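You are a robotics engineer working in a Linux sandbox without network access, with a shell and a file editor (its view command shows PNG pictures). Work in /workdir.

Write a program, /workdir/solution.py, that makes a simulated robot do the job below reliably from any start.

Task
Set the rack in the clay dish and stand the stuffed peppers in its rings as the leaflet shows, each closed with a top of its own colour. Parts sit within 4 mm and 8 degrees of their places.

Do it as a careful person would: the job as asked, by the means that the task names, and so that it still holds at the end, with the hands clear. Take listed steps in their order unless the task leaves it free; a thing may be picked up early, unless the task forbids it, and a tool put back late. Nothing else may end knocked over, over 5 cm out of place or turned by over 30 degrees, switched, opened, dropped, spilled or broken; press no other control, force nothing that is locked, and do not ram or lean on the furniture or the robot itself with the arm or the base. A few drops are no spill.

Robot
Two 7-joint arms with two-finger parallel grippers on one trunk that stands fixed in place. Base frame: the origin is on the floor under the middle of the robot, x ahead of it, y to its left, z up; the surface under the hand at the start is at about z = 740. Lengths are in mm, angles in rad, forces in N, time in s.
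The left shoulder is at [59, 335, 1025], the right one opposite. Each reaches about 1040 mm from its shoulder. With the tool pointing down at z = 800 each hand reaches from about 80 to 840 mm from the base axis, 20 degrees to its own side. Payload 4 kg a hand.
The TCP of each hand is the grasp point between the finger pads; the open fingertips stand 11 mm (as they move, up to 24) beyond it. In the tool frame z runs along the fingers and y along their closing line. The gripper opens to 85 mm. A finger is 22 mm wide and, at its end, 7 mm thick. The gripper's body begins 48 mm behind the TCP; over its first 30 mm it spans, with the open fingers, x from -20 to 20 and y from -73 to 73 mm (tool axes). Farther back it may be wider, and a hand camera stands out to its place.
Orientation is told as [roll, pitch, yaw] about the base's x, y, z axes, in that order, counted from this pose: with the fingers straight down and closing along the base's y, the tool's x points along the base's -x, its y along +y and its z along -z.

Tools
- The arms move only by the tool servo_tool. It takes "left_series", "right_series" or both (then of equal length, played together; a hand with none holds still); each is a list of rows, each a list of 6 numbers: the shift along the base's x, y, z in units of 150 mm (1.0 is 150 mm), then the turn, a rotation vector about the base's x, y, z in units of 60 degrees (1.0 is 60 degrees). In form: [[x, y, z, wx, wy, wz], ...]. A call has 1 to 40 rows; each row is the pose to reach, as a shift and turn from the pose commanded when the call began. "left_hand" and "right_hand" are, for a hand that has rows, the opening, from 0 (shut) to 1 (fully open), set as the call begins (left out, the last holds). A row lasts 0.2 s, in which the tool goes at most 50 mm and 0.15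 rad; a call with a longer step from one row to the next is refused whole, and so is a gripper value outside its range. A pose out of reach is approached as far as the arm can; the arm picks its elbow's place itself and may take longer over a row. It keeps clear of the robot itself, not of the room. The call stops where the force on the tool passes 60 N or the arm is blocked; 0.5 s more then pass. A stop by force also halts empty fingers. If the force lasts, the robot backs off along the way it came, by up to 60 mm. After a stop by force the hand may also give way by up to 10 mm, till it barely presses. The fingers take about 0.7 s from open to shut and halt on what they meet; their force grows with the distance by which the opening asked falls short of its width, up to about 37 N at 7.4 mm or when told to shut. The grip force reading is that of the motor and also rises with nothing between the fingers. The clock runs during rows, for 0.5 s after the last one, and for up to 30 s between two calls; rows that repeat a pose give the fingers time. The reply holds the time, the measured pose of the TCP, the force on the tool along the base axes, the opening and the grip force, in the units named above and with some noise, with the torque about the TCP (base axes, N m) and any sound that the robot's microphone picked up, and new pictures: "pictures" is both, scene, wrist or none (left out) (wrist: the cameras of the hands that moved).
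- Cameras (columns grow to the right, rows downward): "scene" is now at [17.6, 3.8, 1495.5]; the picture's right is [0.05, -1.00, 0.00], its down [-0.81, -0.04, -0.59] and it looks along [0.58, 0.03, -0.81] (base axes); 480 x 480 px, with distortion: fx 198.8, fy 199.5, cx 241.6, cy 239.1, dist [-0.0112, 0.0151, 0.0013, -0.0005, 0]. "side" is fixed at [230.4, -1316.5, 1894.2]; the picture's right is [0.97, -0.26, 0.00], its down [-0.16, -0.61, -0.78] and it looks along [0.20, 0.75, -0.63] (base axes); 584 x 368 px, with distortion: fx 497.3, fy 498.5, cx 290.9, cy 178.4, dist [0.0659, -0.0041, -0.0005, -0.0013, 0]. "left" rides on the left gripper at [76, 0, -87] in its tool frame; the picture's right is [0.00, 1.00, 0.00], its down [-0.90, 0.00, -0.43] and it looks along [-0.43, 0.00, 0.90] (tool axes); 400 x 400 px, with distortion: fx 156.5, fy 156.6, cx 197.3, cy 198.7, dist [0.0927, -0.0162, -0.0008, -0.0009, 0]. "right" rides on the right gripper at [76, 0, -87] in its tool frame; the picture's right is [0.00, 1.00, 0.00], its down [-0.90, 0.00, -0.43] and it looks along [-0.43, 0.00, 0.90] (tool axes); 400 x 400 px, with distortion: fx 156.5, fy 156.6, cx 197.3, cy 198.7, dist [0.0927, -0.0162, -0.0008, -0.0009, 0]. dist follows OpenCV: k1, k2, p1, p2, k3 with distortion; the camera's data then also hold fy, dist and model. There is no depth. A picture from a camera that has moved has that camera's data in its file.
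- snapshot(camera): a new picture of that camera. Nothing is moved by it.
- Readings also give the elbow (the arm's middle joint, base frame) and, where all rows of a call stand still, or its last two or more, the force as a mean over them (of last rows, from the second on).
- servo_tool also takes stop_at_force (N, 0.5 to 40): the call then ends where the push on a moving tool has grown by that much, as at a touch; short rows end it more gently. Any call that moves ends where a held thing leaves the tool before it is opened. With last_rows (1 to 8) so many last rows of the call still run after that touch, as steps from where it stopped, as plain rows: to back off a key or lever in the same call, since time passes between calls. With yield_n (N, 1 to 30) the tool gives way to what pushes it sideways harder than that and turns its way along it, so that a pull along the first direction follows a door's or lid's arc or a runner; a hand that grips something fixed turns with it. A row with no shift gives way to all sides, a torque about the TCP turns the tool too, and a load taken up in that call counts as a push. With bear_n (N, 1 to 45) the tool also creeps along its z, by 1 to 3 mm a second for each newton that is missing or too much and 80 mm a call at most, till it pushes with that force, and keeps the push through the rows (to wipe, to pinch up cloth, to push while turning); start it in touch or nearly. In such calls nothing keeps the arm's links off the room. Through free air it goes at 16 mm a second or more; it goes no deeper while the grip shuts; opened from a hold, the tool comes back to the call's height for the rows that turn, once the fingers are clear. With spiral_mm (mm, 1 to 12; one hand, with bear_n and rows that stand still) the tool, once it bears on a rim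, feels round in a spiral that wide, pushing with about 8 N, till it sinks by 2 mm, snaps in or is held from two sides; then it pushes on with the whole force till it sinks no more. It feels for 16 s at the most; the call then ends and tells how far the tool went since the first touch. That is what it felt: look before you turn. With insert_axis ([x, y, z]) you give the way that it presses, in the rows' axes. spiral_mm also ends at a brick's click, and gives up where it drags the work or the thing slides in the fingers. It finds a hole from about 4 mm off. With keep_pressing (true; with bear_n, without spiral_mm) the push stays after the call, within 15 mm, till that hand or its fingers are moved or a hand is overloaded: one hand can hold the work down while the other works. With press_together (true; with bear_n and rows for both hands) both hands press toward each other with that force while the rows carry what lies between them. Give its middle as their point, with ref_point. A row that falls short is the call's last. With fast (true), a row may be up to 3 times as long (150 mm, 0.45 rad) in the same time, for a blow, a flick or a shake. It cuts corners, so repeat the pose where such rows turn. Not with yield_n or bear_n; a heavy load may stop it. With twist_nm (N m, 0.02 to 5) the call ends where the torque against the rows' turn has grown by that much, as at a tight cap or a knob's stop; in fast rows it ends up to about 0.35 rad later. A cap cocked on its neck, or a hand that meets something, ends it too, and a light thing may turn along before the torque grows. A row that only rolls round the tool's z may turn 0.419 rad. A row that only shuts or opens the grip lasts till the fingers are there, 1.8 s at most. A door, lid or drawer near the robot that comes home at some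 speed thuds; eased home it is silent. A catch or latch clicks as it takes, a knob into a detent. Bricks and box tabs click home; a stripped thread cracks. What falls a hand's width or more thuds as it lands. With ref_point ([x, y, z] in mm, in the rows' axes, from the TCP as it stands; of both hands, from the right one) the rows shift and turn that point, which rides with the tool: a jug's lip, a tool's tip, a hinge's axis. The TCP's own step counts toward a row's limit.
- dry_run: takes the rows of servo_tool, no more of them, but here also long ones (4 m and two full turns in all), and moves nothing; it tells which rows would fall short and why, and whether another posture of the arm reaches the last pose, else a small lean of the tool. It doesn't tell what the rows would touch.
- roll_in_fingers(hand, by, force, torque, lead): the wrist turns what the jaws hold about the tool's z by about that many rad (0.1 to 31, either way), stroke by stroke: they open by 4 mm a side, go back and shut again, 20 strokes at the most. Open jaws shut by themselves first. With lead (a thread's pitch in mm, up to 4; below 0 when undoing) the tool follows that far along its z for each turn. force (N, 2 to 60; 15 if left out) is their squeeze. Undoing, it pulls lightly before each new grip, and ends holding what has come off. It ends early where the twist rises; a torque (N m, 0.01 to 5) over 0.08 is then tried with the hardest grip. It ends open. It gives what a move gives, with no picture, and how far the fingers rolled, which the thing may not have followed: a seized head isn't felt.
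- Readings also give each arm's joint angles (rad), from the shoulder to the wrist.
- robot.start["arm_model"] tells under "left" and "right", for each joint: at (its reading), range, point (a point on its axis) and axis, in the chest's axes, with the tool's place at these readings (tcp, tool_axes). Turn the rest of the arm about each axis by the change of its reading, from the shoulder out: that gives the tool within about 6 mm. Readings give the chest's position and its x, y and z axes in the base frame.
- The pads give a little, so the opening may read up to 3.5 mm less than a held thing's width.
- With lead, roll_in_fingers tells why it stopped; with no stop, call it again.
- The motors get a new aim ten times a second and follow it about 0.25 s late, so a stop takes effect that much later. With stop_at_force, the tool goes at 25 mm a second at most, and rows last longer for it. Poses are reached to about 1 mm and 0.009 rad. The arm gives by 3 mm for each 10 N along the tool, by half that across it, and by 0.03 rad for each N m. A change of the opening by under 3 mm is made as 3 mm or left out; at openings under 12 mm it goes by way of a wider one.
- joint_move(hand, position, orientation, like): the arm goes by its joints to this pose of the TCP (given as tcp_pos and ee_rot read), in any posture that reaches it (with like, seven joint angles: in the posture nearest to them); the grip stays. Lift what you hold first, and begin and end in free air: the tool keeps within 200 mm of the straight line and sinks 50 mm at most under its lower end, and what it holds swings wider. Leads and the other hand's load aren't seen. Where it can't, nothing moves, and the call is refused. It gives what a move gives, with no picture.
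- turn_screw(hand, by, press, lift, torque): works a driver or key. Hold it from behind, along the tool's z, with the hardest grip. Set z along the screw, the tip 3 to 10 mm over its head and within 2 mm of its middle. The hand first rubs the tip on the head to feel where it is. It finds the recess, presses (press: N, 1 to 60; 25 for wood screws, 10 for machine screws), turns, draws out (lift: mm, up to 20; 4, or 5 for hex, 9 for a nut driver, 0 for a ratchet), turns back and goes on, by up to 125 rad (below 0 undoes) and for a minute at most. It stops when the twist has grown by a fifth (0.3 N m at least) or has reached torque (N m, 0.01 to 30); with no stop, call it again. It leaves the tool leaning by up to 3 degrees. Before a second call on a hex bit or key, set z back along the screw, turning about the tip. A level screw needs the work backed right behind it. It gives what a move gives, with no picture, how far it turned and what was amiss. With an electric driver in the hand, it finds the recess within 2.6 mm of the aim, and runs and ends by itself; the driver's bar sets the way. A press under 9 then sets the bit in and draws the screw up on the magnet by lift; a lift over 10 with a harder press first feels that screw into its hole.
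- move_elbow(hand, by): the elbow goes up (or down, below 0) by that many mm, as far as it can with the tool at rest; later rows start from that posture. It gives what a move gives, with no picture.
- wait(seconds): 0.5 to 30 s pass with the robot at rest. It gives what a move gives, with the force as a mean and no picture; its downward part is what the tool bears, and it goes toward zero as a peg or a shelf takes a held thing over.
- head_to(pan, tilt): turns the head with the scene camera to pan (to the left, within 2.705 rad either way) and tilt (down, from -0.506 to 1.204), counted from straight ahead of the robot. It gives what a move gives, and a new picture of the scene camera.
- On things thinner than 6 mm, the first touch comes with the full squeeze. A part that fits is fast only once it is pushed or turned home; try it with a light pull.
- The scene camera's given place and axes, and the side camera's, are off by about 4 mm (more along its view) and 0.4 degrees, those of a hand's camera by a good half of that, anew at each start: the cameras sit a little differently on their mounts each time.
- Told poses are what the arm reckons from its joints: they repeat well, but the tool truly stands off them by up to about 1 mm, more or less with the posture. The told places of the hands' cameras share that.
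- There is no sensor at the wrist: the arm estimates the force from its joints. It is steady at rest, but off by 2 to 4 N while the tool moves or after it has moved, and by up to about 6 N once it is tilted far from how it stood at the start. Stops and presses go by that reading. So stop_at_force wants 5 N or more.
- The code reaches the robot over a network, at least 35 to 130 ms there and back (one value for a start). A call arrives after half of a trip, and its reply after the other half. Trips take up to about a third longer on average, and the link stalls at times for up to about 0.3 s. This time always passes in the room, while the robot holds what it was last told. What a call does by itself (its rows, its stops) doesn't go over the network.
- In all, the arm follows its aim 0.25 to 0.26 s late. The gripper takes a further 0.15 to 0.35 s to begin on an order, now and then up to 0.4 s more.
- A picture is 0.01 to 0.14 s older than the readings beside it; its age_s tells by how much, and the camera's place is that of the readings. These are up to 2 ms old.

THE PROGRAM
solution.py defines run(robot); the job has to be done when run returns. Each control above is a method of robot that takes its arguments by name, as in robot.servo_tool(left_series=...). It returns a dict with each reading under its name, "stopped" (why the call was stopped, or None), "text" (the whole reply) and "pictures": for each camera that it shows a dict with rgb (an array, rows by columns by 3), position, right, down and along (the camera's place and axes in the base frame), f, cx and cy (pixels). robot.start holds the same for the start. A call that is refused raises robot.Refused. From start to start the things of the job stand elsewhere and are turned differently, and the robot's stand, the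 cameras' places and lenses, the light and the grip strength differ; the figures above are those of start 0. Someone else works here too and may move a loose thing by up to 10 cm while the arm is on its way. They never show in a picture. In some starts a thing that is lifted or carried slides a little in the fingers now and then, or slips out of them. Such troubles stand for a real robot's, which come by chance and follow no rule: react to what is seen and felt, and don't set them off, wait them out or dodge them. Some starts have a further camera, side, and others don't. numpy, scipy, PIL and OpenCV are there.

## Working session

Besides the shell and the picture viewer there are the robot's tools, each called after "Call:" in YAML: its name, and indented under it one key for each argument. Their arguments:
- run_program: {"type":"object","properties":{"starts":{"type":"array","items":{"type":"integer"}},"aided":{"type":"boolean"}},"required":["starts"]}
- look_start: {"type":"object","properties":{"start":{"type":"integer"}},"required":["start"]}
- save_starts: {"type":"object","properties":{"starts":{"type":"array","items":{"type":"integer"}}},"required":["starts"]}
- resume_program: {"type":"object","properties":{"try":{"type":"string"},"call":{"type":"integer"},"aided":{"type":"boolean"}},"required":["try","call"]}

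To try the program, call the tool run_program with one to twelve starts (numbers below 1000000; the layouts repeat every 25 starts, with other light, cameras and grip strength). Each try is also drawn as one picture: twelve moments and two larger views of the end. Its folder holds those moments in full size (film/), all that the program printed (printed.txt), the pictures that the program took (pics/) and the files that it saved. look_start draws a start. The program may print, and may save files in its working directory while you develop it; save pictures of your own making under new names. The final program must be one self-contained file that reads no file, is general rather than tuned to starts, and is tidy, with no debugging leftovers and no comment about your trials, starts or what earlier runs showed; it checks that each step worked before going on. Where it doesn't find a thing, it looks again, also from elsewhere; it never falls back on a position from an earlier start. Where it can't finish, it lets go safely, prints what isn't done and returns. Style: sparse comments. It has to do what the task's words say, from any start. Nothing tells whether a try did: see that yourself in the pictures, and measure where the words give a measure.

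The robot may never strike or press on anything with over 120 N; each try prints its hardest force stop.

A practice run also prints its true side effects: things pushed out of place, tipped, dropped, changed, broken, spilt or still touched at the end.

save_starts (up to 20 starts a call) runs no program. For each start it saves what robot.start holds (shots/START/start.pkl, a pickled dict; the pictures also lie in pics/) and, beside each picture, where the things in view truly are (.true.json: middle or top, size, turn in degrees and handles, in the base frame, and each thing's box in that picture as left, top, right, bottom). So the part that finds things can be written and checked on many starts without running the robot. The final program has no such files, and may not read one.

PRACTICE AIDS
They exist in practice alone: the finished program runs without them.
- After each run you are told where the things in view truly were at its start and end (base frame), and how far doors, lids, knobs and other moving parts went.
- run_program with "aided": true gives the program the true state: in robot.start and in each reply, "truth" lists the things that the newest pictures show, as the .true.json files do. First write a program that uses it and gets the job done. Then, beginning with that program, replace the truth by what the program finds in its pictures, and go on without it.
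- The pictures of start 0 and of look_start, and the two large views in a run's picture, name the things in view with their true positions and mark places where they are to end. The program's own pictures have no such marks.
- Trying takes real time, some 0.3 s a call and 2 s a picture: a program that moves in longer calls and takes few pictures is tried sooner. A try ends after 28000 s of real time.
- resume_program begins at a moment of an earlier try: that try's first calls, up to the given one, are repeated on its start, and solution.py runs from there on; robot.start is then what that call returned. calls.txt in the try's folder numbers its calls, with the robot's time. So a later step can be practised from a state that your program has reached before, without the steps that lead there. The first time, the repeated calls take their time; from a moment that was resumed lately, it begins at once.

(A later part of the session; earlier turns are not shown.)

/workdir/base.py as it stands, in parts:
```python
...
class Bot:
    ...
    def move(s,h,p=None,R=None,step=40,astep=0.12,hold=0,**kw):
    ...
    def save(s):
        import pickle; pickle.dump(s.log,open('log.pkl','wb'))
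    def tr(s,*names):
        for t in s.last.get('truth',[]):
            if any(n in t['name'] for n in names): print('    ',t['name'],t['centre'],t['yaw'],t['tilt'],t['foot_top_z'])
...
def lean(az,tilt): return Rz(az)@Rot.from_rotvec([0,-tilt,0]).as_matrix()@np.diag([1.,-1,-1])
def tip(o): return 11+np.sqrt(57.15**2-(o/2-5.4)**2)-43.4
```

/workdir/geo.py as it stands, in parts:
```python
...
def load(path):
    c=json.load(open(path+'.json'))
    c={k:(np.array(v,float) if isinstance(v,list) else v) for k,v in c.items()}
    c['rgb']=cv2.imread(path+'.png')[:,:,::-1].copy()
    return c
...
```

View /tmp/a.png

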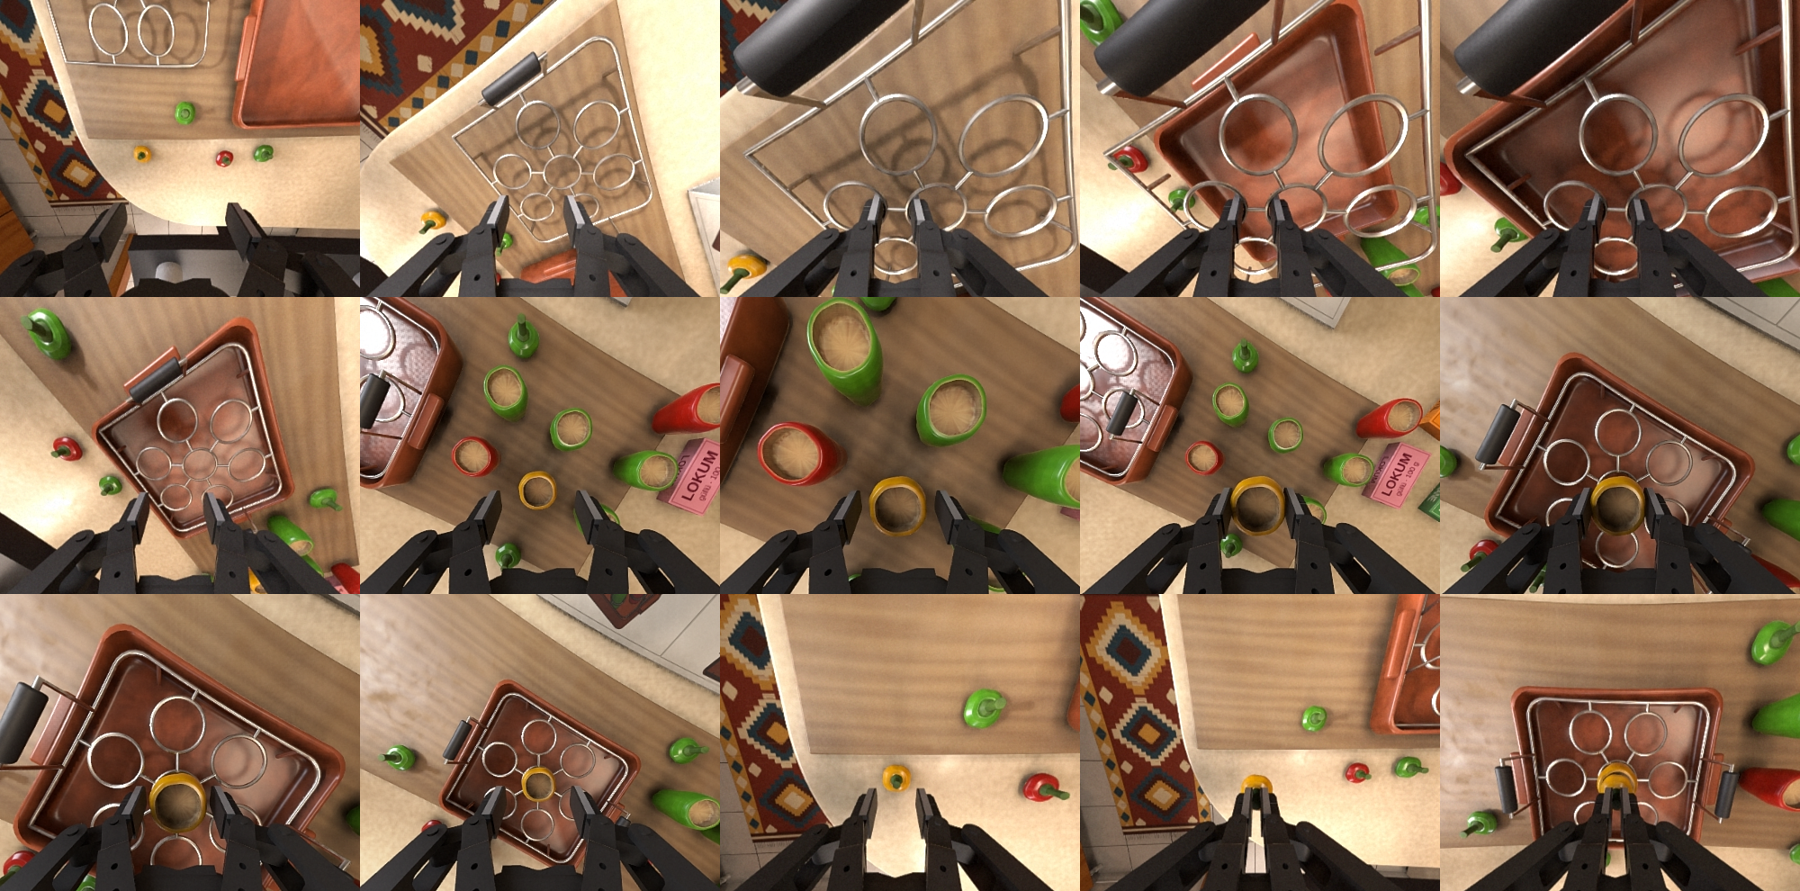

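```bash
cd /workdir; python3 -c "
import pickle
print({s:pickle.load(open(f'shots/{s}/start.pkl','rb'))['pictures']['scene']['f'] for s in (0,25,50,75,100)})" > /tmp/f.txt; cat /tmp/f.txt
cat base.py > solution.py; echo "FS=$(cat /tmp/f.txt)" >> solution.py; cat >> solution.py <<'E'
def run(robot):
    b=Bot(robot)
    k=[i for i,f in enumerate(FS.values()) if abs(f-robot.start['pictures']['scene']['f'])<.05][0]
    b.move('left',[500,300,980],lean(-1.6,0)); b.move('left',[500,300,980],lean(0,0))
    b.move('right',[450,-300,980],lean(1.6,0)); b.move('right',[450,-300,980],lean(0,0))
    t=0.35
    def at(p,az,o): return np.array(p,float)-lean(az,t)[:,2]*(tip(o)-12)
    p=at([643,-210,752+47],0.5,48)
    b.move('right',p+[0,0,60],lean(.5,t),grip=66)
    b.move('right',p,lean(.5,t),step=20,hold=2)
    b.move('right',p,lean(.5,t),grip=54,hold=4)
    b.move('right',p,lean(.5,t),grip=(45,43,41,38,33)[k],hold=6)
    b.move('right',p+[0,0,50],lean(.5,t),pictures='wrist');b.tr('yellow')
    b.move('right',p+[0,0,1],lean(.5,t),step=10,hold=2)
    b.move('right',grip=60,hold=5)
    b.move('right',p+[0,0,80],lean(.52,t))
    t=0.2
    p=at([487,380,740+31],0,9)
    b.move('left',p+[0,0,50],lean(0,t),grip=36)
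    b.move('left',p,lean(0,t),step=20,hold=2)
    b.move('left',p,lean(0,t),grip=16,hold=4)
    b.move('left',p,lean(0,t),grip=(9,8,7,6,4.5)[k],hold=6)
    b.move('left',p+[0,0,50],lean(0,t),pictures='wrist');b.tr('yellow')
    b.move('left',p+[0,0,1],lean(0,t),step=10,hold=2)
    b.move('left',grip=25,hold=5)
    b.move('left',p+[0,0,50],lean(0,t))
E
```

```text
{0: 198.8, 25: 181.5, 50: 197.0, 75: 222.5, 100: 201.0}
```

Call:
run_program:
  starts: [0,25,50,75,100]
  aided: true

```text
start 0: the program ran to its end; ended at 39 s after 20 calls; force stops 0; side effects: none; picture: runs/008_start0/film.png
truly, at the start (base frame, mm): clay dish middle [650.0, 75.0, 772.0], turned -90.0 degrees; pepper rack middle [733.0, 363.0, 790.0], turned -90.0 degrees; stuffed yellow pepper middle [643.0, -210.0, 782.0], turned -90.0 degrees; yellow pepper top middle [487.0, 380.0, 757.0], turned 39.0 degrees; stuffed red pepper middle [643.0, -125.0, 782.0], turned -53.0 degrees; red pepper top middle [556.0, -391.0, 757.0], turned -173.0 degrees; stuffed red pepper middle [809.0, -326.0, 782.0], turned -112.0 degrees; red pepper top middle [475.0, 190.0, 757.0], turned 27.0 degrees; stuffed green pepper middle [725.0, -125.0, 782.0], turned 21.0 degrees; green pepper top middle [486.0, 106.0, 757.0], turned 126.0 degrees; stuffed green pepper middle [643.0, -295.0, 782.0], turned 58.0 degrees; green pepper top middle [521.0, -223.0, 769.0], turned -163.0 degrees; stuffed green pepper middle [725.0, -210.0, 782.0], turned 95.0 degrees; green pepper top middle [571.0, 284.0, 769.0], turned -55.0 degrees; stuffed green pepper middle [727.0, -315.0, 782.0], turned -114.0 degrees; green pepper top middle [805.0, -101.0, 769.0], turned 118.0 degrees
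truly, at the end (base frame, mm): clay dish middle [650.0, 75.0, 772.0], turned -90.0 degrees; pepper rack middle [733.0, 363.0, 790.0], turned -90.0 degrees; stuffed yellow pepper middle [643.0, -210.0, 782.0], turned -89.0 degrees; yellow pepper top middle [487.0, 379.0, 757.0], turned 39.0 degrees; stuffed red pepper middle [643.0, -125.0, 782.0], turned -53.0 degrees; red pepper top middle [556.0, -391.0, 757.0], turned -173.0 degrees; stuffed red pepper middle [809.0, -326.0, 782.0], turned -112.0 degrees; red pepper top middle [475.0, 190.0, 757.0], turned 27.0 degrees; stuffed green pepper middle [725.0, -125.0, 782.0], turned 21.0 degrees; green pepper top middle [486.0, 106.0, 757.0], turned 126.0 degrees; stuffed green pepper middle [643.0, -295.0, 782.0], turned 58.0 degrees; green pepper top middle [521.0, -223.0, 769.0], turned -163.0 degrees; stuffed green pepper middle [725.0, -210.0, 782.0], turned 95.0 degrees; green pepper top middle [571.0, 284.0, 769.0], turned -55.0 degrees; stuffed green pepper middle [727.0, -315.0, 782.0], turned -114.0 degrees; green pepper top middle [805.0, -101.0, 769.0], turned 118.0 degrees
00.2, 300.3, 980.1] [0.0, -0.004, 3.136] F [-1.8, -0.8, -0.6] op 85.2 0.1 None t 6.6
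right [ 450. -300.  980.] -> [449.7, -300.4, 979.1] [-0.005, 0.0, -1.546] F [1.0, 0.8, -0.8] op 85.2 0.1 None t 9.8
right [ 450. -300.  980.] -> [450.3, -299.2, 981.5] [0.003, 0.004, -3.14] F [2.0, 0.3, -0.2] op 85.2 0.1 None t 13.2
right [ 640.1 -211.6  868.1] -> [639.7, -211.3, 867.1] [0.002, 0.342, -2.637] F [-0.2, -0.3, -0.1] op 66.4 0.0 None t 15.1
right [ 640.1 -211.6  808.1] -> [640.2, -212.0, 808.6] [0.004, 0.349, -2.639] F [1.6, 0.8, 1.7] op 66.4 0.2 None t 16.6
right [ 640.1 -211.6  808.1] -> [640.5, -211.6, 808.1] [-0.005, 0.352, -2.641] F [0.9, -0.7, 1.3] op 54.4 0.1 None t 18.2
right [ 640.1 -211.6  808.1] -> [640.4, -211.5, 808.6] [-0.005, 0.352, -2.649] F [1.1, -0.7, 1.2] op 47.2 5.3 None t 20.2
right [ 640.1 -211.6  858.1] -> [639.7, -212.3, 857.7] [0.005, 0.354, -2.641] F [2.3, -0.9, -1.7] op 47.2 5.4 None t 21.1
     stuffed yellow pepper [642.0, -211.0, 831.0] -90.0 0 [801.0, 862.0]
     yellow pepper top [487.0, 380.0, 757.0] 39.0 0 [740.0, 775.0]
right [ 640.1 -211.6  809.1] -> [639.9, -210.9, 808.7] [0.0, 0.346, -2.641] F [1.4, -1.2, 0.1] op 47.2 5.2 None t 23.1
right [ 639.9 -210.9  808.7] -> [639.9, -210.9, 808.7] [0.0, 0.346, -2.641] F [1.5, -1.2, 1.1] op 59.6 0.1 None t 25.3
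right [ 640.1 -211.6  888.1] -> [640.0, -211.7, 888.7] [0.003, 0.351, -2.623] F [2.1, -0.1, 0.7] op 59.6 0.0 None t 26.2
left [484.5 380.  833.5] -> [484.1, 379.6, 833.4] [0.002, 0.199, 3.142] F [-0.3, -1.1, 0.5] op 36.0 0.0 None t 27.8
left [484.5 380.  783.5] -> [484.3, 379.8, 783.5] [0.0, 0.199, -3.142] F [-0.1, -2.4, 0.2] op 36.0 0.0 None t 29.4
left [484.5 380.  783.5] -> [484.5, 380.0, 783.6] [-0.009, 0.199, 3.139] F [-1.3, -1.6, -1.1] op 16.0 0.1 None t 30.9
left [484.5 380.  783.5] -> [484.5, 380.8, 783.8] [0.007, 0.199, -3.134] F [-2.0, -1.6, 0.2] op 9.6 3.4 None t 32.9
left [484.5 380.  833.5] -> [484.4, 379.9, 833.8] [-0.002, 0.208, 3.138] F [0.4, -0.3, -1.8] op 9.6 3.5 None t 33.9
     stuffed yellow pepper [643.0, -210.0, 782.0] -89.0 0 [752.0, 812.0]
     yellow pepper top [487.0, 380.0, 807.0] 39.0 1 [790.0, 825.0]
left [484.5 380.  784.5] -> [484.7, 379.5, 784.1] [-0.002, 0.195, -3.136] F [-1.7, -0.3, 1.3] op 9.6 3.3 None t 35.9
left [484.7 379.5 784.1] -> [484.7, 379.5, 784.2] [-0.002, 0.195, -3.136] F [-1.7, -0.3, 1.4] op 25.2 0.1 None t 38.0
left [484.5 380.  833.5] -> [484.5, 380.2, 834.1] [-0.002, 0.197, 3.138] F [-0.3, -0.7, -1.2] op 25.2 0.1 None t 39.1

start 25: the program ran to its end; ended at 41 s after 20 calls; force stops 0; side effects: none; picture: runs/008_start25/film.png
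truly, at the start (base frame, mm): clay dish middle [650.0, 75.0, 772.0], turned -90.0 degrees; pepper rack middle [733.0, 363.0, 790.0], turned -90.0 degrees; stuffed yellow pepper middle [643.0, -210.0, 782.0], turned -90.0 degrees; yellow pepper top middle [487.0, 380.0, 757.0], turned 39.0 degrees; stuffed red pepper middle [643.0, -125.0, 782.0], turned -53.0 degrees; red pepper top middle [556.0, -391.0, 757.0], turned -173.0 degrees; stuffed red pepper middle [809.0, -326.0, 782.0], turned -112.0 degrees; red pepper top middle [475.0, 190.0, 757.0], turned 27.0 degrees; stuffed green pepper middle [725.0, -125.0, 782.0], turned 21.0 degrees; green pepper top middle [486.0, 106.0, 757.0], turned 126.0 degrees; stuffed green pepper middle [643.0, -295.0, 782.0], turned 58.0 degrees; green pepper top middle [521.0, -223.0, 769.0], turned -163.0 degrees; stuffed green pepper middle [725.0, -210.0, 782.0], turned 95.0 degrees; green pepper top middle [571.0, 284.0, 769.0], turned -55.0 degrees; stuffed green pepper middle [727.0, -315.0, 782.0], turned -114.0 degrees; green pepper top middle [805.0, -101.0, 769.0], turned 118.0 degrees
truly, at the end (base frame, mm): clay dish middle [650.0, 75.0, 772.0], turned -90.0 degrees; pepper rack middle [733.0, 363.0, 790.0], turned -90.0 degrees; stuffed yellow pepper middle [643.0, -210.0, 782.0], turned -89.0 degrees; yellow pepper top middle [488.0, 379.0, 757.0], turned 39.0 degrees; stuffed red pepper middle [643.0, -125.0, 782.0], turned -53.0 degrees; red pepper top middle [556.0, -391.0, 757.0], turned -173.0 degrees; stuffed red pepper middle [809.0, -326.0, 782.0], turned -112.0 degrees; red pepper top middle [475.0, 190.0, 757.0], turned 27.0 degrees; stuffed green pepper middle [725.0, -125.0, 782.0], turned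 21.0 degrees; green pepper top middle [486.0, 106.0, 757.0], turned 126.0 degrees; stuffed green pepper middle [643.0, -295.0, 782.0], turned 58.0 degrees; green pepper top middle [521.0, -223.0, 769.0], turned -163.0 degrees; stuffed green pepper middle [725.0, -210.0, 782.0], turned 95.0 degrees; green pepper top middle [571.0, 284.0, 769.0], turned -55.0 degrees; stuffed green pepper middle [727.0, -315.0, 782.0], turned -114.0 degrees; green pepper top middle [805.0, -101.0, 769.0], turned 118.0 degrees
.0, 299.7, 980.3] [-0.005, -0.002, -3.14] F [0.7, -0.8, -1.0] op 85.2 0.0 None t 6.6
right [ 450. -300.  980.] -> [449.4, -300.2, 979.9] [0.002, 0.0, -1.541] F [0.2, 1.4, 1.2] op 85.2 0.1 None t 9.8
right [ 450. -300.  980.] -> [450.3, -299.2, 980.3] [-0.005, 0.0, 3.141] F [-1.2, 1.4, 0.1] op 85.2 0.0 None t 13.2
right [ 640.1 -211.6  868.1] -> [640.8, -211.9, 868.2] [0.005, 0.344, -2.641] F [0.5, 1.9, -0.8] op 66.5 0.0 None t 15.0
right [ 640.1 -211.6  808.1] -> [639.2, -211.8, 807.8] [-0.002, 0.351, -2.641] F [0.0, 1.3, -0.3] op 66.5 0.0 None t 16.9
right [ 640.1 -211.6  808.1] -> [640.1, -211.8, 807.7] [0.002, 0.356, -2.64] F [0.7, 1.4, 0.1] op 54.0 0.1 None t 18.5
right [ 640.1 -211.6  808.1] -> [640.7, -211.6, 809.6] [-0.002, 0.349, -2.642] F [-0.1, 0.3, 2.3] op 46.8 8.1 None t 20.5
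right [ 640.1 -211.6  858.1] -> [639.5, -211.2, 856.3] [-0.003, 0.347, -2.642] F [1.1, 2.7, -1.5] op 46.8 7.4 None t 21.5
     stuffed yellow pepper [641.0, -209.0, 829.0] -90.0 0 [799.0, 859.0]
     yellow pepper top [487.0, 380.0, 757.0] 39.0 0 [740.0, 775.0]
right [ 640.1 -211.6  809.1] -> [640.1, -211.5, 809.9] [0.002, 0.356, -2.641] F [-2.3, 2.3, -1.1] op 46.8 7.8 None t 23.5
right [ 640.1 -211.5  809.9] -> [640.3, -211.5, 810.0] [0.002, 0.356, -2.641] F [-2.3, 2.2, -0.2] op 60.4 0.1 None t 25.7
right [ 640.1 -211.6  888.1] -> [640.1, -211.9, 888.3] [0.007, 0.349, -2.625] F [0.2, 0.9, -2.9] op 60.4 0.1 None t 26.7
left [484.5 380.  833.5] -> [484.2, 380.4, 833.3] [-0.004, 0.197, -3.14] F [0.5, -2.4, -0.4] op 36.4 0.1 None t 28.8
left [484.5 380.  783.5] -> [484.8, 379.8, 783.4] [0.005, 0.204, -3.138] F [-0.4, 0.5, 0.9] op 36.4 0.0 None t 30.4
left [484.5 380.  783.5] -> [484.6, 379.8, 783.2] [-0.004, 0.195, -3.14] F [0.1, 0.3, -1.4] op 16.3 0.1 None t 32.0
left [484.5 380.  783.5] -> [483.7, 379.8, 784.2] [0.005, 0.204, 3.138] F [-0.1, -1.6, -0.6] op 9.6 11.8 None t 34.0
left [484.5 380.  833.5] -> [484.3, 380.6, 834.0] [-0.003, 0.199, -3.14] F [-0.1, -1.9, -1.1] op 9.6 11.6 None t 35.2
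     stuffed yellow pepper [643.0, -210.0, 782.0] -89.0 0 [752.0, 812.0]
     yellow pepper top [487.0, 380.0, 807.0] 40.0 1 [790.0, 825.0]
left [484.5 380.  784.5] -> [485.1, 379.6, 784.0] [0.004, 0.197, 3.138] F [1.4, -0.2, -0.8] op 9.6 12.1 None t 37.2
left [485.1 379.6 784. ] -> [485.0, 379.6, 784.0] [0.004, 0.197, 3.138] F [1.2, -0.2, -1.0] op 25.6 0.1 None t 39.6
left [484.5 380.  833.5] -> [483.6, 380.1, 833.9] [-0.003, 0.206, -3.138] F [0.6, -1.4, -2.1] op 25.6 0.0 None t 40.6

start 50: the program ran to its end; ended at 40 s after 20 calls; force stops 0; side effects: none; picture: runs/008_start50/film.png
truly, at the start (base frame, mm): clay dish middle [650.0, 75.0, 772.0], turned -90.0 degrees; pepper rack middle [733.0, 363.0, 790.0], turned -90.0 degrees; stuffed yellow pepper middle [643.0, -210.0, 782.0], turned -90.0 degrees; yellow pepper top middle [487.0, 380.0, 757.0], turned 39.0 degrees; stuffed red pepper middle [643.0, -125.0, 782.0], turned -53.0 degrees; red pepper top middle [556.0, -391.0, 757.0], turned -173.0 degrees; stuffed red pepper middle [809.0, -326.0, 782.0], turned -112.0 degrees; red pepper top middle [475.0, 190.0, 757.0], turned 27.0 degrees; stuffed green pepper middle [725.0, -125.0, 782.0], turned 21.0 degrees; green pepper top middle [486.0, 106.0, 757.0], turned 126.0 degrees; stuffed green pepper middle [643.0, -295.0, 782.0], turned 58.0 degrees; green pepper top middle [521.0, -223.0, 769.0], turned -163.0 degrees; stuffed green pepper middle [725.0, -210.0, 782.0], turned 95.0 degrees; green pepper top middle [571.0, 284.0, 769.0], turned -55.0 degrees; stuffed green pepper middle [727.0, -315.0, 782.0], turned -114.0 degrees; green pepper top middle [805.0, -101.0, 769.0], turned 118.0 degrees
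truly, at the end (base frame, mm): clay dish middle [650.0, 75.0, 772.0], turned -90.0 degrees; pepper rack middle [733.0, 363.0, 790.0], turned -90.0 degrees; stuffed yellow pepper middle [643.0, -209.0, 782.0], turned -90.0 degrees; yellow pepper top middle [487.0, 379.0, 757.0], turned 39.0 degrees; stuffed red pepper middle [643.0, -125.0, 782.0], turned -53.0 degrees; red pepper top middle [556.0, -391.0, 757.0], turned -173.0 degrees; stuffed red pepper middle [809.0, -326.0, 782.0], turned -112.0 degrees; red pepper top middle [475.0, 190.0, 757.0], turned 27.0 degrees; stuffed green pepper middle [725.0, -125.0, 782.0], turned 21.0 degrees; green pepper top middle [486.0, 106.0, 757.0], turned 126.0 degrees; stuffed green pepper middle [643.0, -295.0, 782.0], turned 58.0 degrees; green pepper top middle [521.0, -223.0, 769.0], turned -163.0 degrees; stuffed green pepper middle [725.0, -210.0, 782.0], turned 95.0 degrees; green pepper top middle [571.0, 284.0, 769.0], turned -55.0 degrees; stuffed green pepper middle [727.0, -315.0, 782.0], turned -114.0 degrees; green pepper top middle [805.0, -101.0, 769.0], turned 118.0 degrees
 980.0] [0.002, 0.004, 3.14] F [-0.1, -0.7, -1.1] op 85.3 0.0 None t 6.6
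right [ 450. -300.  980.] -> [449.5, -299.8, 980.4] [-0.005, 0.002, -1.546] F [0.8, -1.6, -1.7] op 85.3 0.1 None t 9.8
right [ 450. -300.  980.] -> [450.6, -300.1, 979.9] [0.0, -0.005, -3.135] F [0.4, -0.6, -1.4] op 85.3 0.1 None t 13.2
right [ 640.1 -211.6  868.1] -> [640.0, -210.9, 867.6] [0.002, 0.352, -2.643] F [1.2, -1.1, -0.4] op 66.4 0.1 None t 15.0
right [ 640.1 -211.6  808.1] -> [640.1, -212.2, 808.4] [0.002, 0.354, -2.644] F [0.2, -1.1, -1.3] op 66.4 0.0 None t 16.6
right [ 640.1 -211.6  808.1] -> [640.1, -212.2, 808.4] [-0.004, 0.348, -2.646] F [1.2, -0.6, -1.0] op 54.5 0.1 None t 18.2
right [ 640.1 -211.6  808.1] -> [640.4, -211.1, 808.9] [0.004, 0.353, -2.635] F [1.0, -1.6, 0.6] op 45.6 17.8 None t 20.2
right [ 640.1 -211.6  858.1] -> [639.5, -212.1, 858.0] [0.002, 0.347, -2.637] F [0.9, -2.0, -2.1] op 45.6 18.9 None t 21.2
     stuffed yellow pepper [642.0, -211.0, 831.0] -89.0 0 [801.0, 861.0]
     yellow pepper top [487.0, 380.0, 757.0] 39.0 0 [740.0, 775.0]
right [ 640.1 -211.6  809.1] -> [640.3, -211.1, 809.0] [0.003, 0.349, -2.646] F [1.0, -1.0, -1.8] op 45.6 19.5 None t 23.2
right [ 640.3 -211.1  809. ] -> [640.1, -211.4, 807.9] [-0.005, 0.352, -2.648] F [1.9, -0.9, -1.8] op 60.8 0.0 None t 25.4
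right [ 640.1 -211.6  888.1] -> [640.4, -211.4, 889.2] [0.003, 0.351, -2.62] F [0.7, -1.5, -2.7] op 60.8 0.1 None t 26.6
left [484.5 380.  833.5] -> [484.3, 380.8, 833.7] [-0.002, 0.199, -3.135] F [-0.9, 0.1, 0.4] op 36.0 0.0 None t 28.2
left [484.5 380.  783.5] -> [484.5, 379.6, 783.1] [-0.002, 0.201, 3.14] F [-2.6, 0.5, -1.4] op 36.0 0.1 None t 29.8
left [484.5 380.  783.5] -> [484.5, 379.6, 783.1] [-0.002, 0.201, 3.14] F [-2.4, 0.4, -1.4] op 16.0 0.0 None t 31.4
left [484.5 380.  783.5] -> [484.4, 379.5, 784.4] [-0.002, 0.201, 3.14] F [-1.0, 0.5, -1.8] op 9.7 8.3 None t 33.3
left [484.5 380.  833.5] -> [484.8, 381.1, 833.0] [0.007, 0.199, -3.14] F [-1.4, -1.4, -2.2] op 9.7 8.0 None t 34.3
     stuffed yellow pepper [643.0, -209.0, 782.0] -90.0 0 [752.0, 812.0]
     yellow pepper top [487.0, 381.0, 806.0] 39.0 0 [789.0, 824.0]
left [484.5 380.  784.5] -> [484.1, 379.1, 784.3] [-0.004, 0.197, 3.14] F [-1.2, -0.4, -1.6] op 9.7 8.0 None t 36.4
left [484.1 379.1 784.3] -> [484.1, 379.1, 784.3] [-0.004, 0.197, 3.14] F [-1.2, -0.4, -1.6] op 24.8 0.1 None t 38.5
left [484.5 380.  833.5] -> [484.5, 380.3, 833.8] [-0.004, 0.197, 3.138] F [-2.2, -1.3, -3.1] op 24.8 0.0 None t 39.5

start 75: the program ran to its end; ended at 41 s after 20 calls; force stops 0; side effects: none; picture: runs/008_start75/film.png
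truly, at the start (base frame, mm): clay dish middle [650.0, 75.0, 772.0], turned -90.0 degrees; pepper rack middle [733.0, 363.0, 790.0], turned -90.0 degrees; stuffed yellow pepper middle [643.0, -210.0, 782.0], turned -90.0 degrees; yellow pepper top middle [487.0, 380.0, 757.0], turned 39.0 degrees; stuffed red pepper middle [643.0, -125.0, 782.0], turned -53.0 degrees; red pepper top middle [556.0, -391.0, 757.0], turned -173.0 degrees; stuffed red pepper middle [809.0, -326.0, 782.0], turned -112.0 degrees; red pepper top middle [475.0, 190.0, 757.0], turned 27.0 degrees; stuffed green pepper middle [725.0, -125.0, 782.0], turned 21.0 degrees; green pepper top middle [486.0, 106.0, 757.0], turned 126.0 degrees; stuffed green pepper middle [643.0, -295.0, 782.0], turned 58.0 degrees; green pepper top middle [521.0, -223.0, 769.0], turned -163.0 degrees; stuffed green pepper middle [725.0, -210.0, 782.0], turned 95.0 degrees; green pepper top middle [571.0, 284.0, 769.0], turned -55.0 degrees; stuffed green pepper middle [727.0, -315.0, 782.0], turned -114.0 degrees; green pepper top middle [805.0, -101.0, 769.0], turned 118.0 degrees
truly, at the end (base frame, mm): clay dish middle [650.0, 75.0, 772.0], turned -90.0 degrees; pepper rack middle [733.0, 363.0, 790.0], turned -90.0 degrees; stuffed yellow pepper middle [643.0, -210.0, 782.0], turned -90.0 degrees; yellow pepper top middle [487.0, 381.0, 757.0], turned 40.0 degrees; stuffed red pepper middle [643.0, -125.0, 782.0], turned -53.0 degrees; red pepper top middle [556.0, -391.0, 757.0], turned -173.0 degrees; stuffed red pepper middle [809.0, -326.0, 782.0], turned -112.0 degrees; red pepper top middle [475.0, 190.0, 757.0], turned 27.0 degrees; stuffed green pepper middle [725.0, -125.0, 782.0], turned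 21.0 degrees; green pepper top middle [486.0, 106.0, 757.0], turned 126.0 degrees; stuffed green pepper middle [643.0, -295.0, 782.0], turned 58.0 degrees; green pepper top middle [521.0, -223.0, 769.0], turned -163.0 degrees; stuffed green pepper middle [725.0, -210.0, 782.0], turned 95.0 degrees; green pepper top middle [571.0, 284.0, 769.0], turned -55.0 degrees; stuffed green pepper middle [727.0, -315.0, 782.0], turned -114.0 degrees; green pepper top middle [805.0, -101.0, 769.0], turned 118.0 degrees
 300. 980.] -> [499.9, 299.6, 980.5] [0.002, -0.002, 3.138] F [0.0, 1.1, 0.9] op 85.2 0.1 None t 6.5
right [ 450. -300.  980.] -> [450.2, -300.0, 979.7] [-0.002, 0.0, -1.545] F [-0.1, 3.2, -1.4] op 85.2 0.0 None t 9.7
right [ 450. -300.  980.] -> [450.1, -299.6, 979.8] [0.004, 0.002, -3.14] F [-1.0, 1.2, -1.0] op 85.2 0.0 None t 13.1
right [ 640.1 -211.6  868.1] -> [639.9, -212.4, 869.3] [0.002, 0.351, -2.641] F [-1.1, 2.4, 0.1] op 66.5 0.1 None t 15.6
right [ 640.1 -211.6  808.1] -> [639.6, -211.6, 807.2] [0.002, 0.351, -2.641] F [-3.4, 1.3, 0.9] op 66.0 0.0 None t 17.4
right [ 640.1 -211.6  808.1] -> [640.7, -211.6, 808.4] [0.002, 0.351, -2.641] F [-3.4, 1.3, 0.1] op 54.0 0.1 None t 18.9
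right [ 640.1 -211.6  808.1] -> [640.2, -211.6, 808.7] [-0.007, 0.346, -2.646] F [-3.4, 0.4, 2.9] op 45.5 18.1 None t 21.6
right [ 640.1 -211.6  858.1] -> [639.7, -210.8, 857.6] [0.0, 0.348, -2.641] F [-1.4, 1.0, 0.4] op 45.5 18.7 None t 22.8
     stuffed yellow pepper [643.0, -209.0, 831.0] -90.0 0 [801.0, 861.0]
     yellow pepper top [487.0, 380.0, 757.0] 39.0 0 [740.0, 775.0]
right [ 640.1 -211.6  809.1] -> [640.2, -212.0, 808.7] [0.002, 0.351, -2.639] F [-1.1, 2.3, 0.4] op 45.5 18.7 None t 24.7
right [ 640.2 -212.   808.7] -> [640.2, -212.0, 808.7] [0.002, 0.353, -2.639] F [-1.3, 2.4, 0.4] op 59.5 0.1 None t 26.9
right [ 640.1 -211.6  888.1] -> [639.8, -211.9, 888.1] [0.002, 0.347, -2.623] F [-1.9, 1.1, 1.0] op 59.5 0.1 None t 27.9
left [484.5 380.  833.5] -> [484.5, 380.3, 832.8] [-0.001, 0.192, -3.138] F [-1.0, 1.1, 0.8] op 36.5 0.2 None t 29.5
left [484.5 380.  783.5] -> [484.3, 379.7, 783.4] [0.0, 0.201, -3.136] F [0.0, 1.9, 1.0] op 36.5 0.0 None t 31.0
left [484.5 380.  783.5] -> [484.3, 379.8, 783.5] [0.0, 0.201, 3.138] F [-1.1, 0.9, 1.1] op 16.5 0.1 None t 32.6
left [484.5 380.  783.5] -> [484.3, 379.8, 783.5] [-0.002, 0.201, 3.138] F [-1.0, 1.0, 1.0] op 9.5 13.2 None t 34.5
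left [484.5 380.  833.5] -> [485.3, 380.5, 834.6] [0.0, 0.203, -3.138] F [0.5, -0.3, -0.1] op 9.5 13.7 None t 35.5
     stuffed yellow pepper [643.0, -210.0, 782.0] -90.0 0 [752.0, 812.0]
     yellow pepper top [488.0, 381.0, 809.0] 39.0 0 [791.0, 826.0]
left [484.5 380.  784.5] -> [483.9, 380.3, 784.1] [0.0, 0.199, 3.138] F [-2.1, 1.8, 1.3] op 9.5 13.2 None t 37.7
left [483.9 380.3 784.1] -> [483.9, 380.3, 784.2] [0.0, 0.199, 3.138] F [-1.9, 1.8, 1.6] op 25.5 0.0 None t 40.0
left [484.5 380.  833.5] -> [485.1, 379.5, 833.8] [0.0, 0.201, -3.138] F [-0.4, 3.3, 0.2] op 25.5 0.0 None t 41.1

start 100: the program ran to its end; ended at 40 s after 20 calls; force stops 0; side effects: none; picture: runs/008_start100/film.png
truly, at the start (base frame, mm): clay dish middle [650.0, 75.0, 772.0], turned -90.0 degrees; pepper rack middle [733.0, 363.0, 790.0], turned -90.0 degrees; stuffed yellow pepper middle [643.0, -210.0, 782.0], turned -90.0 degrees; yellow pepper top middle [487.0, 380.0, 757.0], turned 39.0 degrees; stuffed red pepper middle [643.0, -125.0, 782.0], turned -53.0 degrees; red pepper top middle [556.0, -391.0, 757.0], turned -173.0 degrees; stuffed red pepper middle [809.0, -326.0, 782.0], turned -112.0 degrees; red pepper top middle [475.0, 190.0, 757.0], turned 27.0 degrees; stuffed green pepper middle [725.0, -125.0, 782.0], turned 21.0 degrees; green pepper top middle [486.0, 106.0, 757.0], turned 126.0 degrees; stuffed green pepper middle [643.0, -295.0, 782.0], turned 58.0 degrees; green pepper top middle [521.0, -223.0, 769.0], turned -163.0 degrees; stuffed green pepper middle [725.0, -210.0, 782.0], turned 95.0 degrees; green pepper top middle [571.0, 284.0, 769.0], turned -55.0 degrees; stuffed green pepper middle [727.0, -315.0, 782.0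], turned -114.0 degrees; green pepper top middle [805.0, -101.0, 769.0], turned 118.0 degrees
truly, at the end (base frame, mm): clay dish middle [650.0, 75.0, 772.0], turned -90.0 degrees; pepper rack middle [733.0, 363.0, 790.0], turned -90.0 degrees; stuffed yellow pepper middle [644.0, -210.0, 782.0], turned -90.0 degrees; yellow pepper top middle [486.0, 380.0, 757.0], turned 40.0 degrees; stuffed red pepper middle [643.0, -125.0, 782.0], turned -53.0 degrees; red pepper top middle [556.0, -391.0, 757.0], turned -173.0 degrees; stuffed red pepper middle [809.0, -326.0, 782.0], turned -112.0 degrees; red pepper top middle [475.0, 190.0, 757.0], turned 27.0 degrees; stuffed green pepper middle [725.0, -125.0, 782.0], turned 21.0 degrees; green pepper top middle [486.0, 106.0, 757.0], turned 126.0 degrees; stuffed green pepper middle [643.0, -295.0, 782.0], turned 58.0 degrees; green pepper top middle [521.0, -223.0, 769.0], turned -163.0 degrees; stuffed green pepper middle [725.0, -210.0, 782.0], turned 95.0 degrees; green pepper top middle [571.0, 284.0, 769.0], turned -55.0 degrees; stuffed green pepper middle [727.0, -315.0, 782.0], turned -114.0 degrees; green pepper top middle [805.0, -101.0, 769.0], turned 118.0 degrees
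[0.002, -0.007, 3.135] F [-0.3, -0.3, -0.7] op 85.1 0.0 None t 6.6
right [ 450. -300.  980.] -> [450.2, -299.6, 979.9] [0.0, 0.002, -1.543] F [-0.1, -0.9, -0.2] op 85.1 0.1 None t 9.9
right [ 450. -300.  980.] -> [450.2, -300.4, 980.2] [-0.002, -0.002, -3.138] F [0.2, -0.9, -0.1] op 85.1 0.0 None t 13.4
right [ 640.1 -211.6  868.1] -> [640.1, -210.6, 867.9] [-0.002, 0.342, -2.642] F [0.8, -0.4, -0.8] op 65.9 0.0 None t 15.3
right [ 640.1 -211.6  808.1] -> [640.1, -212.1, 808.1] [0.007, 0.358, -2.641] F [-0.1, -0.8, -0.2] op 66.2 0.0 None t 16.9
right [ 640.1 -211.6  808.1] -> [640.2, -212.1, 808.3] [0.002, 0.349, -2.642] F [-0.1, -0.6, -1.3] op 54.4 0.0 None t 18.5
right [ 640.1 -211.6  808.1] -> [639.4, -211.9, 808.8] [-0.007, 0.354, -2.646] F [0.3, -1.4, 0.1] op 42.9 36.6 None t 20.5
right [ 640.1 -211.6  858.1] -> [640.3, -210.8, 857.2] [0.0, 0.344, -2.643] F [1.3, -1.0, -2.3] op 42.9 36.4 None t 21.5
     stuffed yellow pepper [644.0, -209.0, 831.0] -90.0 1 [800.0, 861.0]
     yellow pepper top [487.0, 380.0, 757.0] 39.0 0 [740.0, 775.0]
right [ 640.1 -211.6  809.1] -> [640.0, -211.9, 809.0] [0.003, 0.353, -2.641] F [0.6, -1.5, -1.3] op 42.9 36.8 None t 23.6
right [ 640.  -211.9  809. ] -> [640.0, -212.0, 809.0] [0.003, 0.351, -2.641] F [0.6, -1.6, -0.5] op 59.6 0.1 None t 26.0
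right [ 640.1 -211.6  888.1] -> [640.0, -211.5, 887.7] [0.002, 0.347, -2.616] F [0.6, -1.3, -2.6] op 59.6 0.0 None t 27.0
left [484.5 380.  833.5] -> [484.7, 379.7, 834.1] [-0.002, 0.206, -3.142] F [-0.3, -1.1, -0.7] op 36.3 0.1 None t 28.6
left [484.5 380.  783.5] -> [484.5, 380.2, 783.0] [-0.003, 0.195, -3.142] F [0.2, 0.0, -0.5] op 36.3 0.0 None t 30.2
left [484.5 380.  783.5] -> [484.4, 380.0, 783.8] [0.005, 0.204, -3.14] F [0.4, -0.4, -0.3] op 15.5 0.0 None t 31.8
left [484.5 380.  783.5] -> [484.2, 380.0, 783.3] [-0.003, 0.195, -3.142] F [0.0, 0.4, -0.7] op 8.9 27.7 None t 33.8
left [484.5 380.  833.5] -> [484.8, 380.1, 833.9] [-0.004, 0.206, -3.142] F [0.5, 0.3, -1.6] op 8.9 27.2 None t 34.8
     stuffed yellow pepper [644.0, -210.0, 782.0] -90.0 0 [752.0, 812.0]
     yellow pepper top [487.0, 381.0, 808.0] 39.0 0 [790.0, 826.0]
left [484.5 380.  784.5] -> [484.1, 380.0, 784.0] [0.007, 0.202, -3.138] F [-0.1, 1.6, 0.4] op 8.9 27.3 None t 36.8
left [484.1 380.  784. ] -> [484.2, 380.0, 784.1] [0.007, 0.202, -3.14] F [-0.1, 1.7, 0.6] op 25.2 0.0 None t 39.2
left [484.5 380.  833.5] -> [484.5, 379.5, 833.9] [-0.002, 0.201, -3.14] F [-1.2, -0.9, -1.1] op 25.2 0.0 None t 40.2
```

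```bash
cd /workdir; cat base.py > solution.py; echo "FS=$(cat /tmp/f.txt)" >> solution.py; cat >> solution.py <<'E'
_f=open('log.txt','w')
def print(*a): _f.write(' '.join(map(str,a))+'\n');_f.flush()
def run(robot):
    b=Bot(robot)
    k=[i for i,f in enumerate(FS.values()) if abs(f-robot.start['pictures']['scene']['f'])<.05][0]
    b.move('left',[500,300,980],lean(-1.6,0)); b.move('left',[500,300,980],lean(0,0))
    t=0.2
    def at(p,az,o): return np.array(p,float)-lean(az,t)[:,2]*(tip(o)-12)
    p=at([487,380,740+31],0,9)
    b.move('left',p+[0,0,50],lean(0,t),grip=36)
    b.move('left',p,lean(0,t),step=20,hold=2)
    b.move('left',p,lean(0,t),grip=16,hold=4)
    b.move('left',p,lean(0,t),grip=(0,7.5)[k],hold=6)
    b.move('left',p+[0,0,30],lean(0,t),pictures='wrist');b.tr('yellow pepper top')
    if k==0: b.move('left',p+[0,0,1.5],lean(0,t),step=10,hold=2)
    else: b.move('left',p+[0,0,-8],lean(0,t),step=4,stop_at_force=5,pictures='wrist');b.tr('yellow pepper top')
    b.move('left',grip=25,hold=5)
    b.move('left',p+[0,0,50],lean(0,t))
E
```

```text
(no output)
```

Call:
run_program:
  starts: [0,25]
  aided: true

```text
start 0: the program ran to its end; ended at 19 s after 10 calls; force stops 0; side effects: sp top broken; picture: runs/009_start0/film.png
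truly, at the start (base frame, mm): clay dish middle [650.0, 75.0, 772.0], turned -90.0 degrees; pepper rack middle [733.0, 363.0, 790.0], turned -90.0 degrees; stuffed yellow pepper middle [643.0, -210.0, 782.0], turned -90.0 degrees; yellow pepper top middle [487.0, 380.0, 757.0], turned 39.0 degrees; stuffed red pepper middle [643.0, -125.0, 782.0], turned -53.0 degrees; red pepper top middle [556.0, -391.0, 757.0], turned -173.0 degrees; stuffed red pepper middle [809.0, -326.0, 782.0], turned -112.0 degrees; red pepper top middle [475.0, 190.0, 757.0], turned 27.0 degrees; stuffed green pepper middle [725.0, -125.0, 782.0], turned 21.0 degrees; green pepper top middle [486.0, 106.0, 757.0], turned 126.0 degrees; stuffed green pepper middle [643.0, -295.0, 782.0], turned 58.0 degrees; green pepper top middle [521.0, -223.0, 769.0], turned -163.0 degrees; stuffed green pepper middle [725.0, -210.0, 782.0], turned 95.0 degrees; green pepper top middle [571.0, 284.0, 769.0], turned -55.0 degrees; stuffed green pepper middle [727.0, -315.0, 782.0], turned -114.0 degrees; green pepper top middle [805.0, -101.0, 769.0], turned 118.0 degrees
truly, at the end (base frame, mm): clay dish middle [650.0, 75.0, 772.0], turned -90.0 degrees; pepper rack middle [733.0, 363.0, 790.0], turned -90.0 degrees; stuffed yellow pepper middle [643.0, -210.0, 782.0], turned -90.0 degrees; yellow pepper top middle [487.0, 380.0, 757.0], turned 40.0 degrees; stuffed red pepper middle [643.0, -125.0, 782.0], turned -53.0 degrees; red pepper top middle [556.0, -391.0, 757.0], turned -173.0 degrees; stuffed red pepper middle [809.0, -326.0, 782.0], turned -112.0 degrees; red pepper top middle [475.0, 190.0, 757.0], turned 27.0 degrees; stuffed green pepper middle [725.0, -125.0, 782.0], turned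 21.0 degrees; green pepper top middle [486.0, 106.0, 757.0], turned 126.0 degrees; stuffed green pepper middle [643.0, -295.0, 782.0], turned 58.0 degrees; green pepper top middle [521.0, -223.0, 769.0], turned -163.0 degrees; stuffed green pepper middle [725.0, -210.0, 782.0], turned 95.0 degrees; green pepper top middle [571.0, 284.0, 769.0], turned -55.0 degrees; stuffed green pepper middle [727.0, -315.0, 782.0], turned -114.0 degrees; green pepper top middle [805.0, -101.0, 769.0], turned 118.0 degrees

start 25: the program ran to its end; ended at 20 s after 10 calls; force stops 0; side effects: none; picture: runs/009_start25/film.png
truly, at the start (base frame, mm): clay dish middle [650.0, 75.0, 772.0], turned -90.0 degrees; pepper rack middle [733.0, 363.0, 790.0], turned -90.0 degrees; stuffed yellow pepper middle [643.0, -210.0, 782.0], turned -90.0 degrees; yellow pepper top middle [487.0, 380.0, 757.0], turned 39.0 degrees; stuffed red pepper middle [643.0, -125.0, 782.0], turned -53.0 degrees; red pepper top middle [556.0, -391.0, 757.0], turned -173.0 degrees; stuffed red pepper middle [809.0, -326.0, 782.0], turned -112.0 degrees; red pepper top middle [475.0, 190.0, 757.0], turned 27.0 degrees; stuffed green pepper middle [725.0, -125.0, 782.0], turned 21.0 degrees; green pepper top middle [486.0, 106.0, 757.0], turned 126.0 degrees; stuffed green pepper middle [643.0, -295.0, 782.0], turned 58.0 degrees; green pepper top middle [521.0, -223.0, 769.0], turned -163.0 degrees; stuffed green pepper middle [725.0, -210.0, 782.0], turned 95.0 degrees; green pepper top middle [571.0, 284.0, 769.0], turned -55.0 degrees; stuffed green pepper middle [727.0, -315.0, 782.0], turned -114.0 degrees; green pepper top middle [805.0, -101.0, 769.0], turned 118.0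 degrees
truly, at the end (base frame, mm): clay dish middle [650.0, 75.0, 772.0], turned -90.0 degrees; pepper rack middle [733.0, 363.0, 790.0], turned -90.0 degrees; stuffed yellow pepper middle [643.0, -210.0, 782.0], turned -90.0 degrees; yellow pepper top middle [486.0, 380.0, 757.0], turned 39.0 degrees; stuffed red pepper middle [643.0, -125.0, 782.0], turned -53.0 degrees; red pepper top middle [556.0, -391.0, 757.0], turned -173.0 degrees; stuffed red pepper middle [809.0, -326.0, 782.0], turned -112.0 degrees; red pepper top middle [475.0, 190.0, 757.0], turned 27.0 degrees; stuffed green pepper middle [725.0, -125.0, 782.0], turned 21.0 degrees; green pepper top middle [486.0, 106.0, 757.0], turned 126.0 degrees; stuffed green pepper middle [643.0, -295.0, 782.0], turned 58.0 degrees; green pepper top middle [521.0, -223.0, 769.0], turned -163.0 degrees; stuffed green pepper middle [725.0, -210.0, 782.0], turned 95.0 degrees; green pepper top middle [571.0, 284.0, 769.0], turned -55.0 degrees; stuffed green pepper middle [727.0, -315.0, 782.0], turned -114.0 degrees; green pepper top middle [805.0, -101.0, 769.0], turned 118.0 degrees
```

```bash
cd /workdir; cat runs/009_start25/log.txt | tail -6 | cut -c1-200
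cat base.py > solution.py; cat >> solution.py <<'E'
_f=open('log.txt','w')
def print(*a): _f.write(' '.join(map(str,a))+'\n');_f.flush()
def run(robot):
    b=Bot(robot)
    b.move('left',[500,300,980],lean(-1.6,0)); b.move('left',[500,300,980],lean(0,0))
    b.move('right',[450,-300,980],lean(1.6,0)); b.move('right',[450,-300,980],lean(0,0))
    t=0.
    def at(p,az,o): return np.array(p,float)-lean(az,t)[:,2]*(tip(o)-12)
    p=at([475,190,740+31],0,9)
    b.move('left',p+[0,0,50],lean(0,t),grip=36)
    b.move('left',p,lean(0,t),step=20,hold=2)
    b.move('left',p,lean(0,t),grip=16,hold=4)
    b.move('left',p,lean(0,t),grip=7.5,hold=6)
    b.move('left',p+[0,0,100],lean(0,t),hold=2)
    b.move('left',[520,120,1000],lean(0,0),hold=2)
    def snap():
        r=robot.snapshot(camera='right');b.log.append({**b.last,**r});print('snap',len(b.log)-1)
    b.move('right',[470,-160,980],lean(1.4,.7))
    b.move('right',[520,-40,980],lean(1.57,1.45),hold=2);snap()
    b.move('right',[520,60,900],lean(1.57,1.45),hold=2);snap()
    b.move('right',[520,-40,980],lean(1.57,1.45),hold=2)
    b.move('left',[520,120,1000],lean(-1.57,0),hold=2);snap()
    b.move('left',[520,120,1000],lean(0,0),hold=2)
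    b.move('left',p+[0,0,50],lean(0,t))
    b.move('left',p+[0,0,1.5],lean(0,t),step=10,hold=2)
    b.move('left',grip=50,hold=5)
    b.move('left',p+[0,0,100],lean(0,t))
    b.move('left',[520,120,1000],lean(1.57,0),hold=2);snap()
    b.move('left',grip=85,hold=5);snap()
    b.save()
E
```

```text
left [484.5 380.  813.5] -> [484.0, 379.7, 814.3] [0.003, 0.197, -3.138] F [-1.2, -1.8, -2.5] op 9.6 12.1 None t 14.2
     yellow pepper top [486.0, 379.0, 789.0] 39.0 0 [771.0, 807.0]
left [484.5 380.  775.5] -> [484.2, 380.0, 782.7] [0.004, 0.204, -3.138] F [0.7, 0.6, 0.2] op 9.6 11.7 stopped in row 10 (left hand): the force on the tool changed by as much as was asked; the command
     yellow pepper top [486.0, 380.0, 758.0] 39.0 0 [740.0, 775.0]
left [484.2 380.  782.7] -> [484.2, 379.9, 782.7] [0.004, 0.204, -3.138] F [0.8, 0.3, -0.3] op 25.6 0.0 None t 19.0
left [484.5 380.  833.5] -> [484.2, 379.9, 834.1] [-0.005, 0.199, -3.141] F [-1.4, -0.4, -0.7] op 25.6 0.0 None t 20.2
```

Call:
run_program:
  starts: [0]
  aided: true

```text
start 0: the program ran to its end; ended at 54 s after 27 calls; force stops 0; side effects: none; picture: runs/010_start0/film.png
truly, at the start (base frame, mm): clay dish middle [650.0, 75.0, 772.0], turned -90.0 degrees; pepper rack middle [733.0, 363.0, 790.0], turned -90.0 degrees; stuffed yellow pepper middle [643.0, -210.0, 782.0], turned -90.0 degrees; yellow pepper top middle [487.0, 380.0, 757.0], turned 39.0 degrees; stuffed red pepper middle [643.0, -125.0, 782.0], turned -53.0 degrees; red pepper top middle [556.0, -391.0, 757.0], turned -173.0 degrees; stuffed red pepper middle [809.0, -326.0, 782.0], turned -112.0 degrees; red pepper top middle [475.0, 190.0, 757.0], turned 27.0 degrees; stuffed green pepper middle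 [725.0, -125.0, 782.0], turned 21.0 degrees; green pepper top middle [486.0, 106.0, 757.0], turned 126.0 degrees; stuffed green pepper middle [643.0, -295.0, 782.0], turned 58.0 degrees; green pepper top middle [521.0, -223.0, 769.0], turned -163.0 degrees; stuffed green pepper middle [725.0, -210.0, 782.0], turned 95.0 degrees; green pepper top middle [571.0, 284.0, 769.0], turned -55.0 degrees; stuffed green pepper middle [727.0, -315.0, 782.0], turned -114.0 degrees; green pepper top middle [805.0, -101.0, 769.0], turned 118.0 degrees
truly, at the end (base frame, mm): clay dish middle [650.0, 75.0, 772.0], turned -90.0 degrees; pepper rack middle [733.0, 363.0, 790.0], turned -90.0 degrees; stuffed yellow pepper middle [643.0, -210.0, 782.0], turned -90.0 degrees; yellow pepper top middle [487.0, 380.0, 757.0], turned 39.0 degrees; stuffed red pepper middle [643.0, -125.0, 782.0], turned -53.0 degrees; red pepper top middle [556.0, -391.0, 757.0], turned -173.0 degrees; stuffed red pepper middle [809.0, -326.0, 782.0], turned -112.0 degrees; red pepper top middle [476.0, 190.0, 757.0], turned 27.0 degrees; stuffed green pepper middle [725.0, -125.0, 782.0], turned 21.0 degrees; green pepper top middle [486.0, 106.0, 757.0], turned 126.0 degrees; stuffed green pepper middle [643.0, -295.0, 782.0], turned 58.0 degrees; green pepper top middle [521.0, -223.0, 769.0], turned -163.0 degrees; stuffed green pepper middle [725.0, -210.0, 782.0], turned 95.0 degrees; green pepper top middle [571.0, 284.0, 769.0], turned -55.0 degrees; stuffed green pepper middle [727.0, -315.0, 782.0], turned -114.0 degrees; green pepper top middle [805.0, -101.0, 769.0], turned 118.0 degrees
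```

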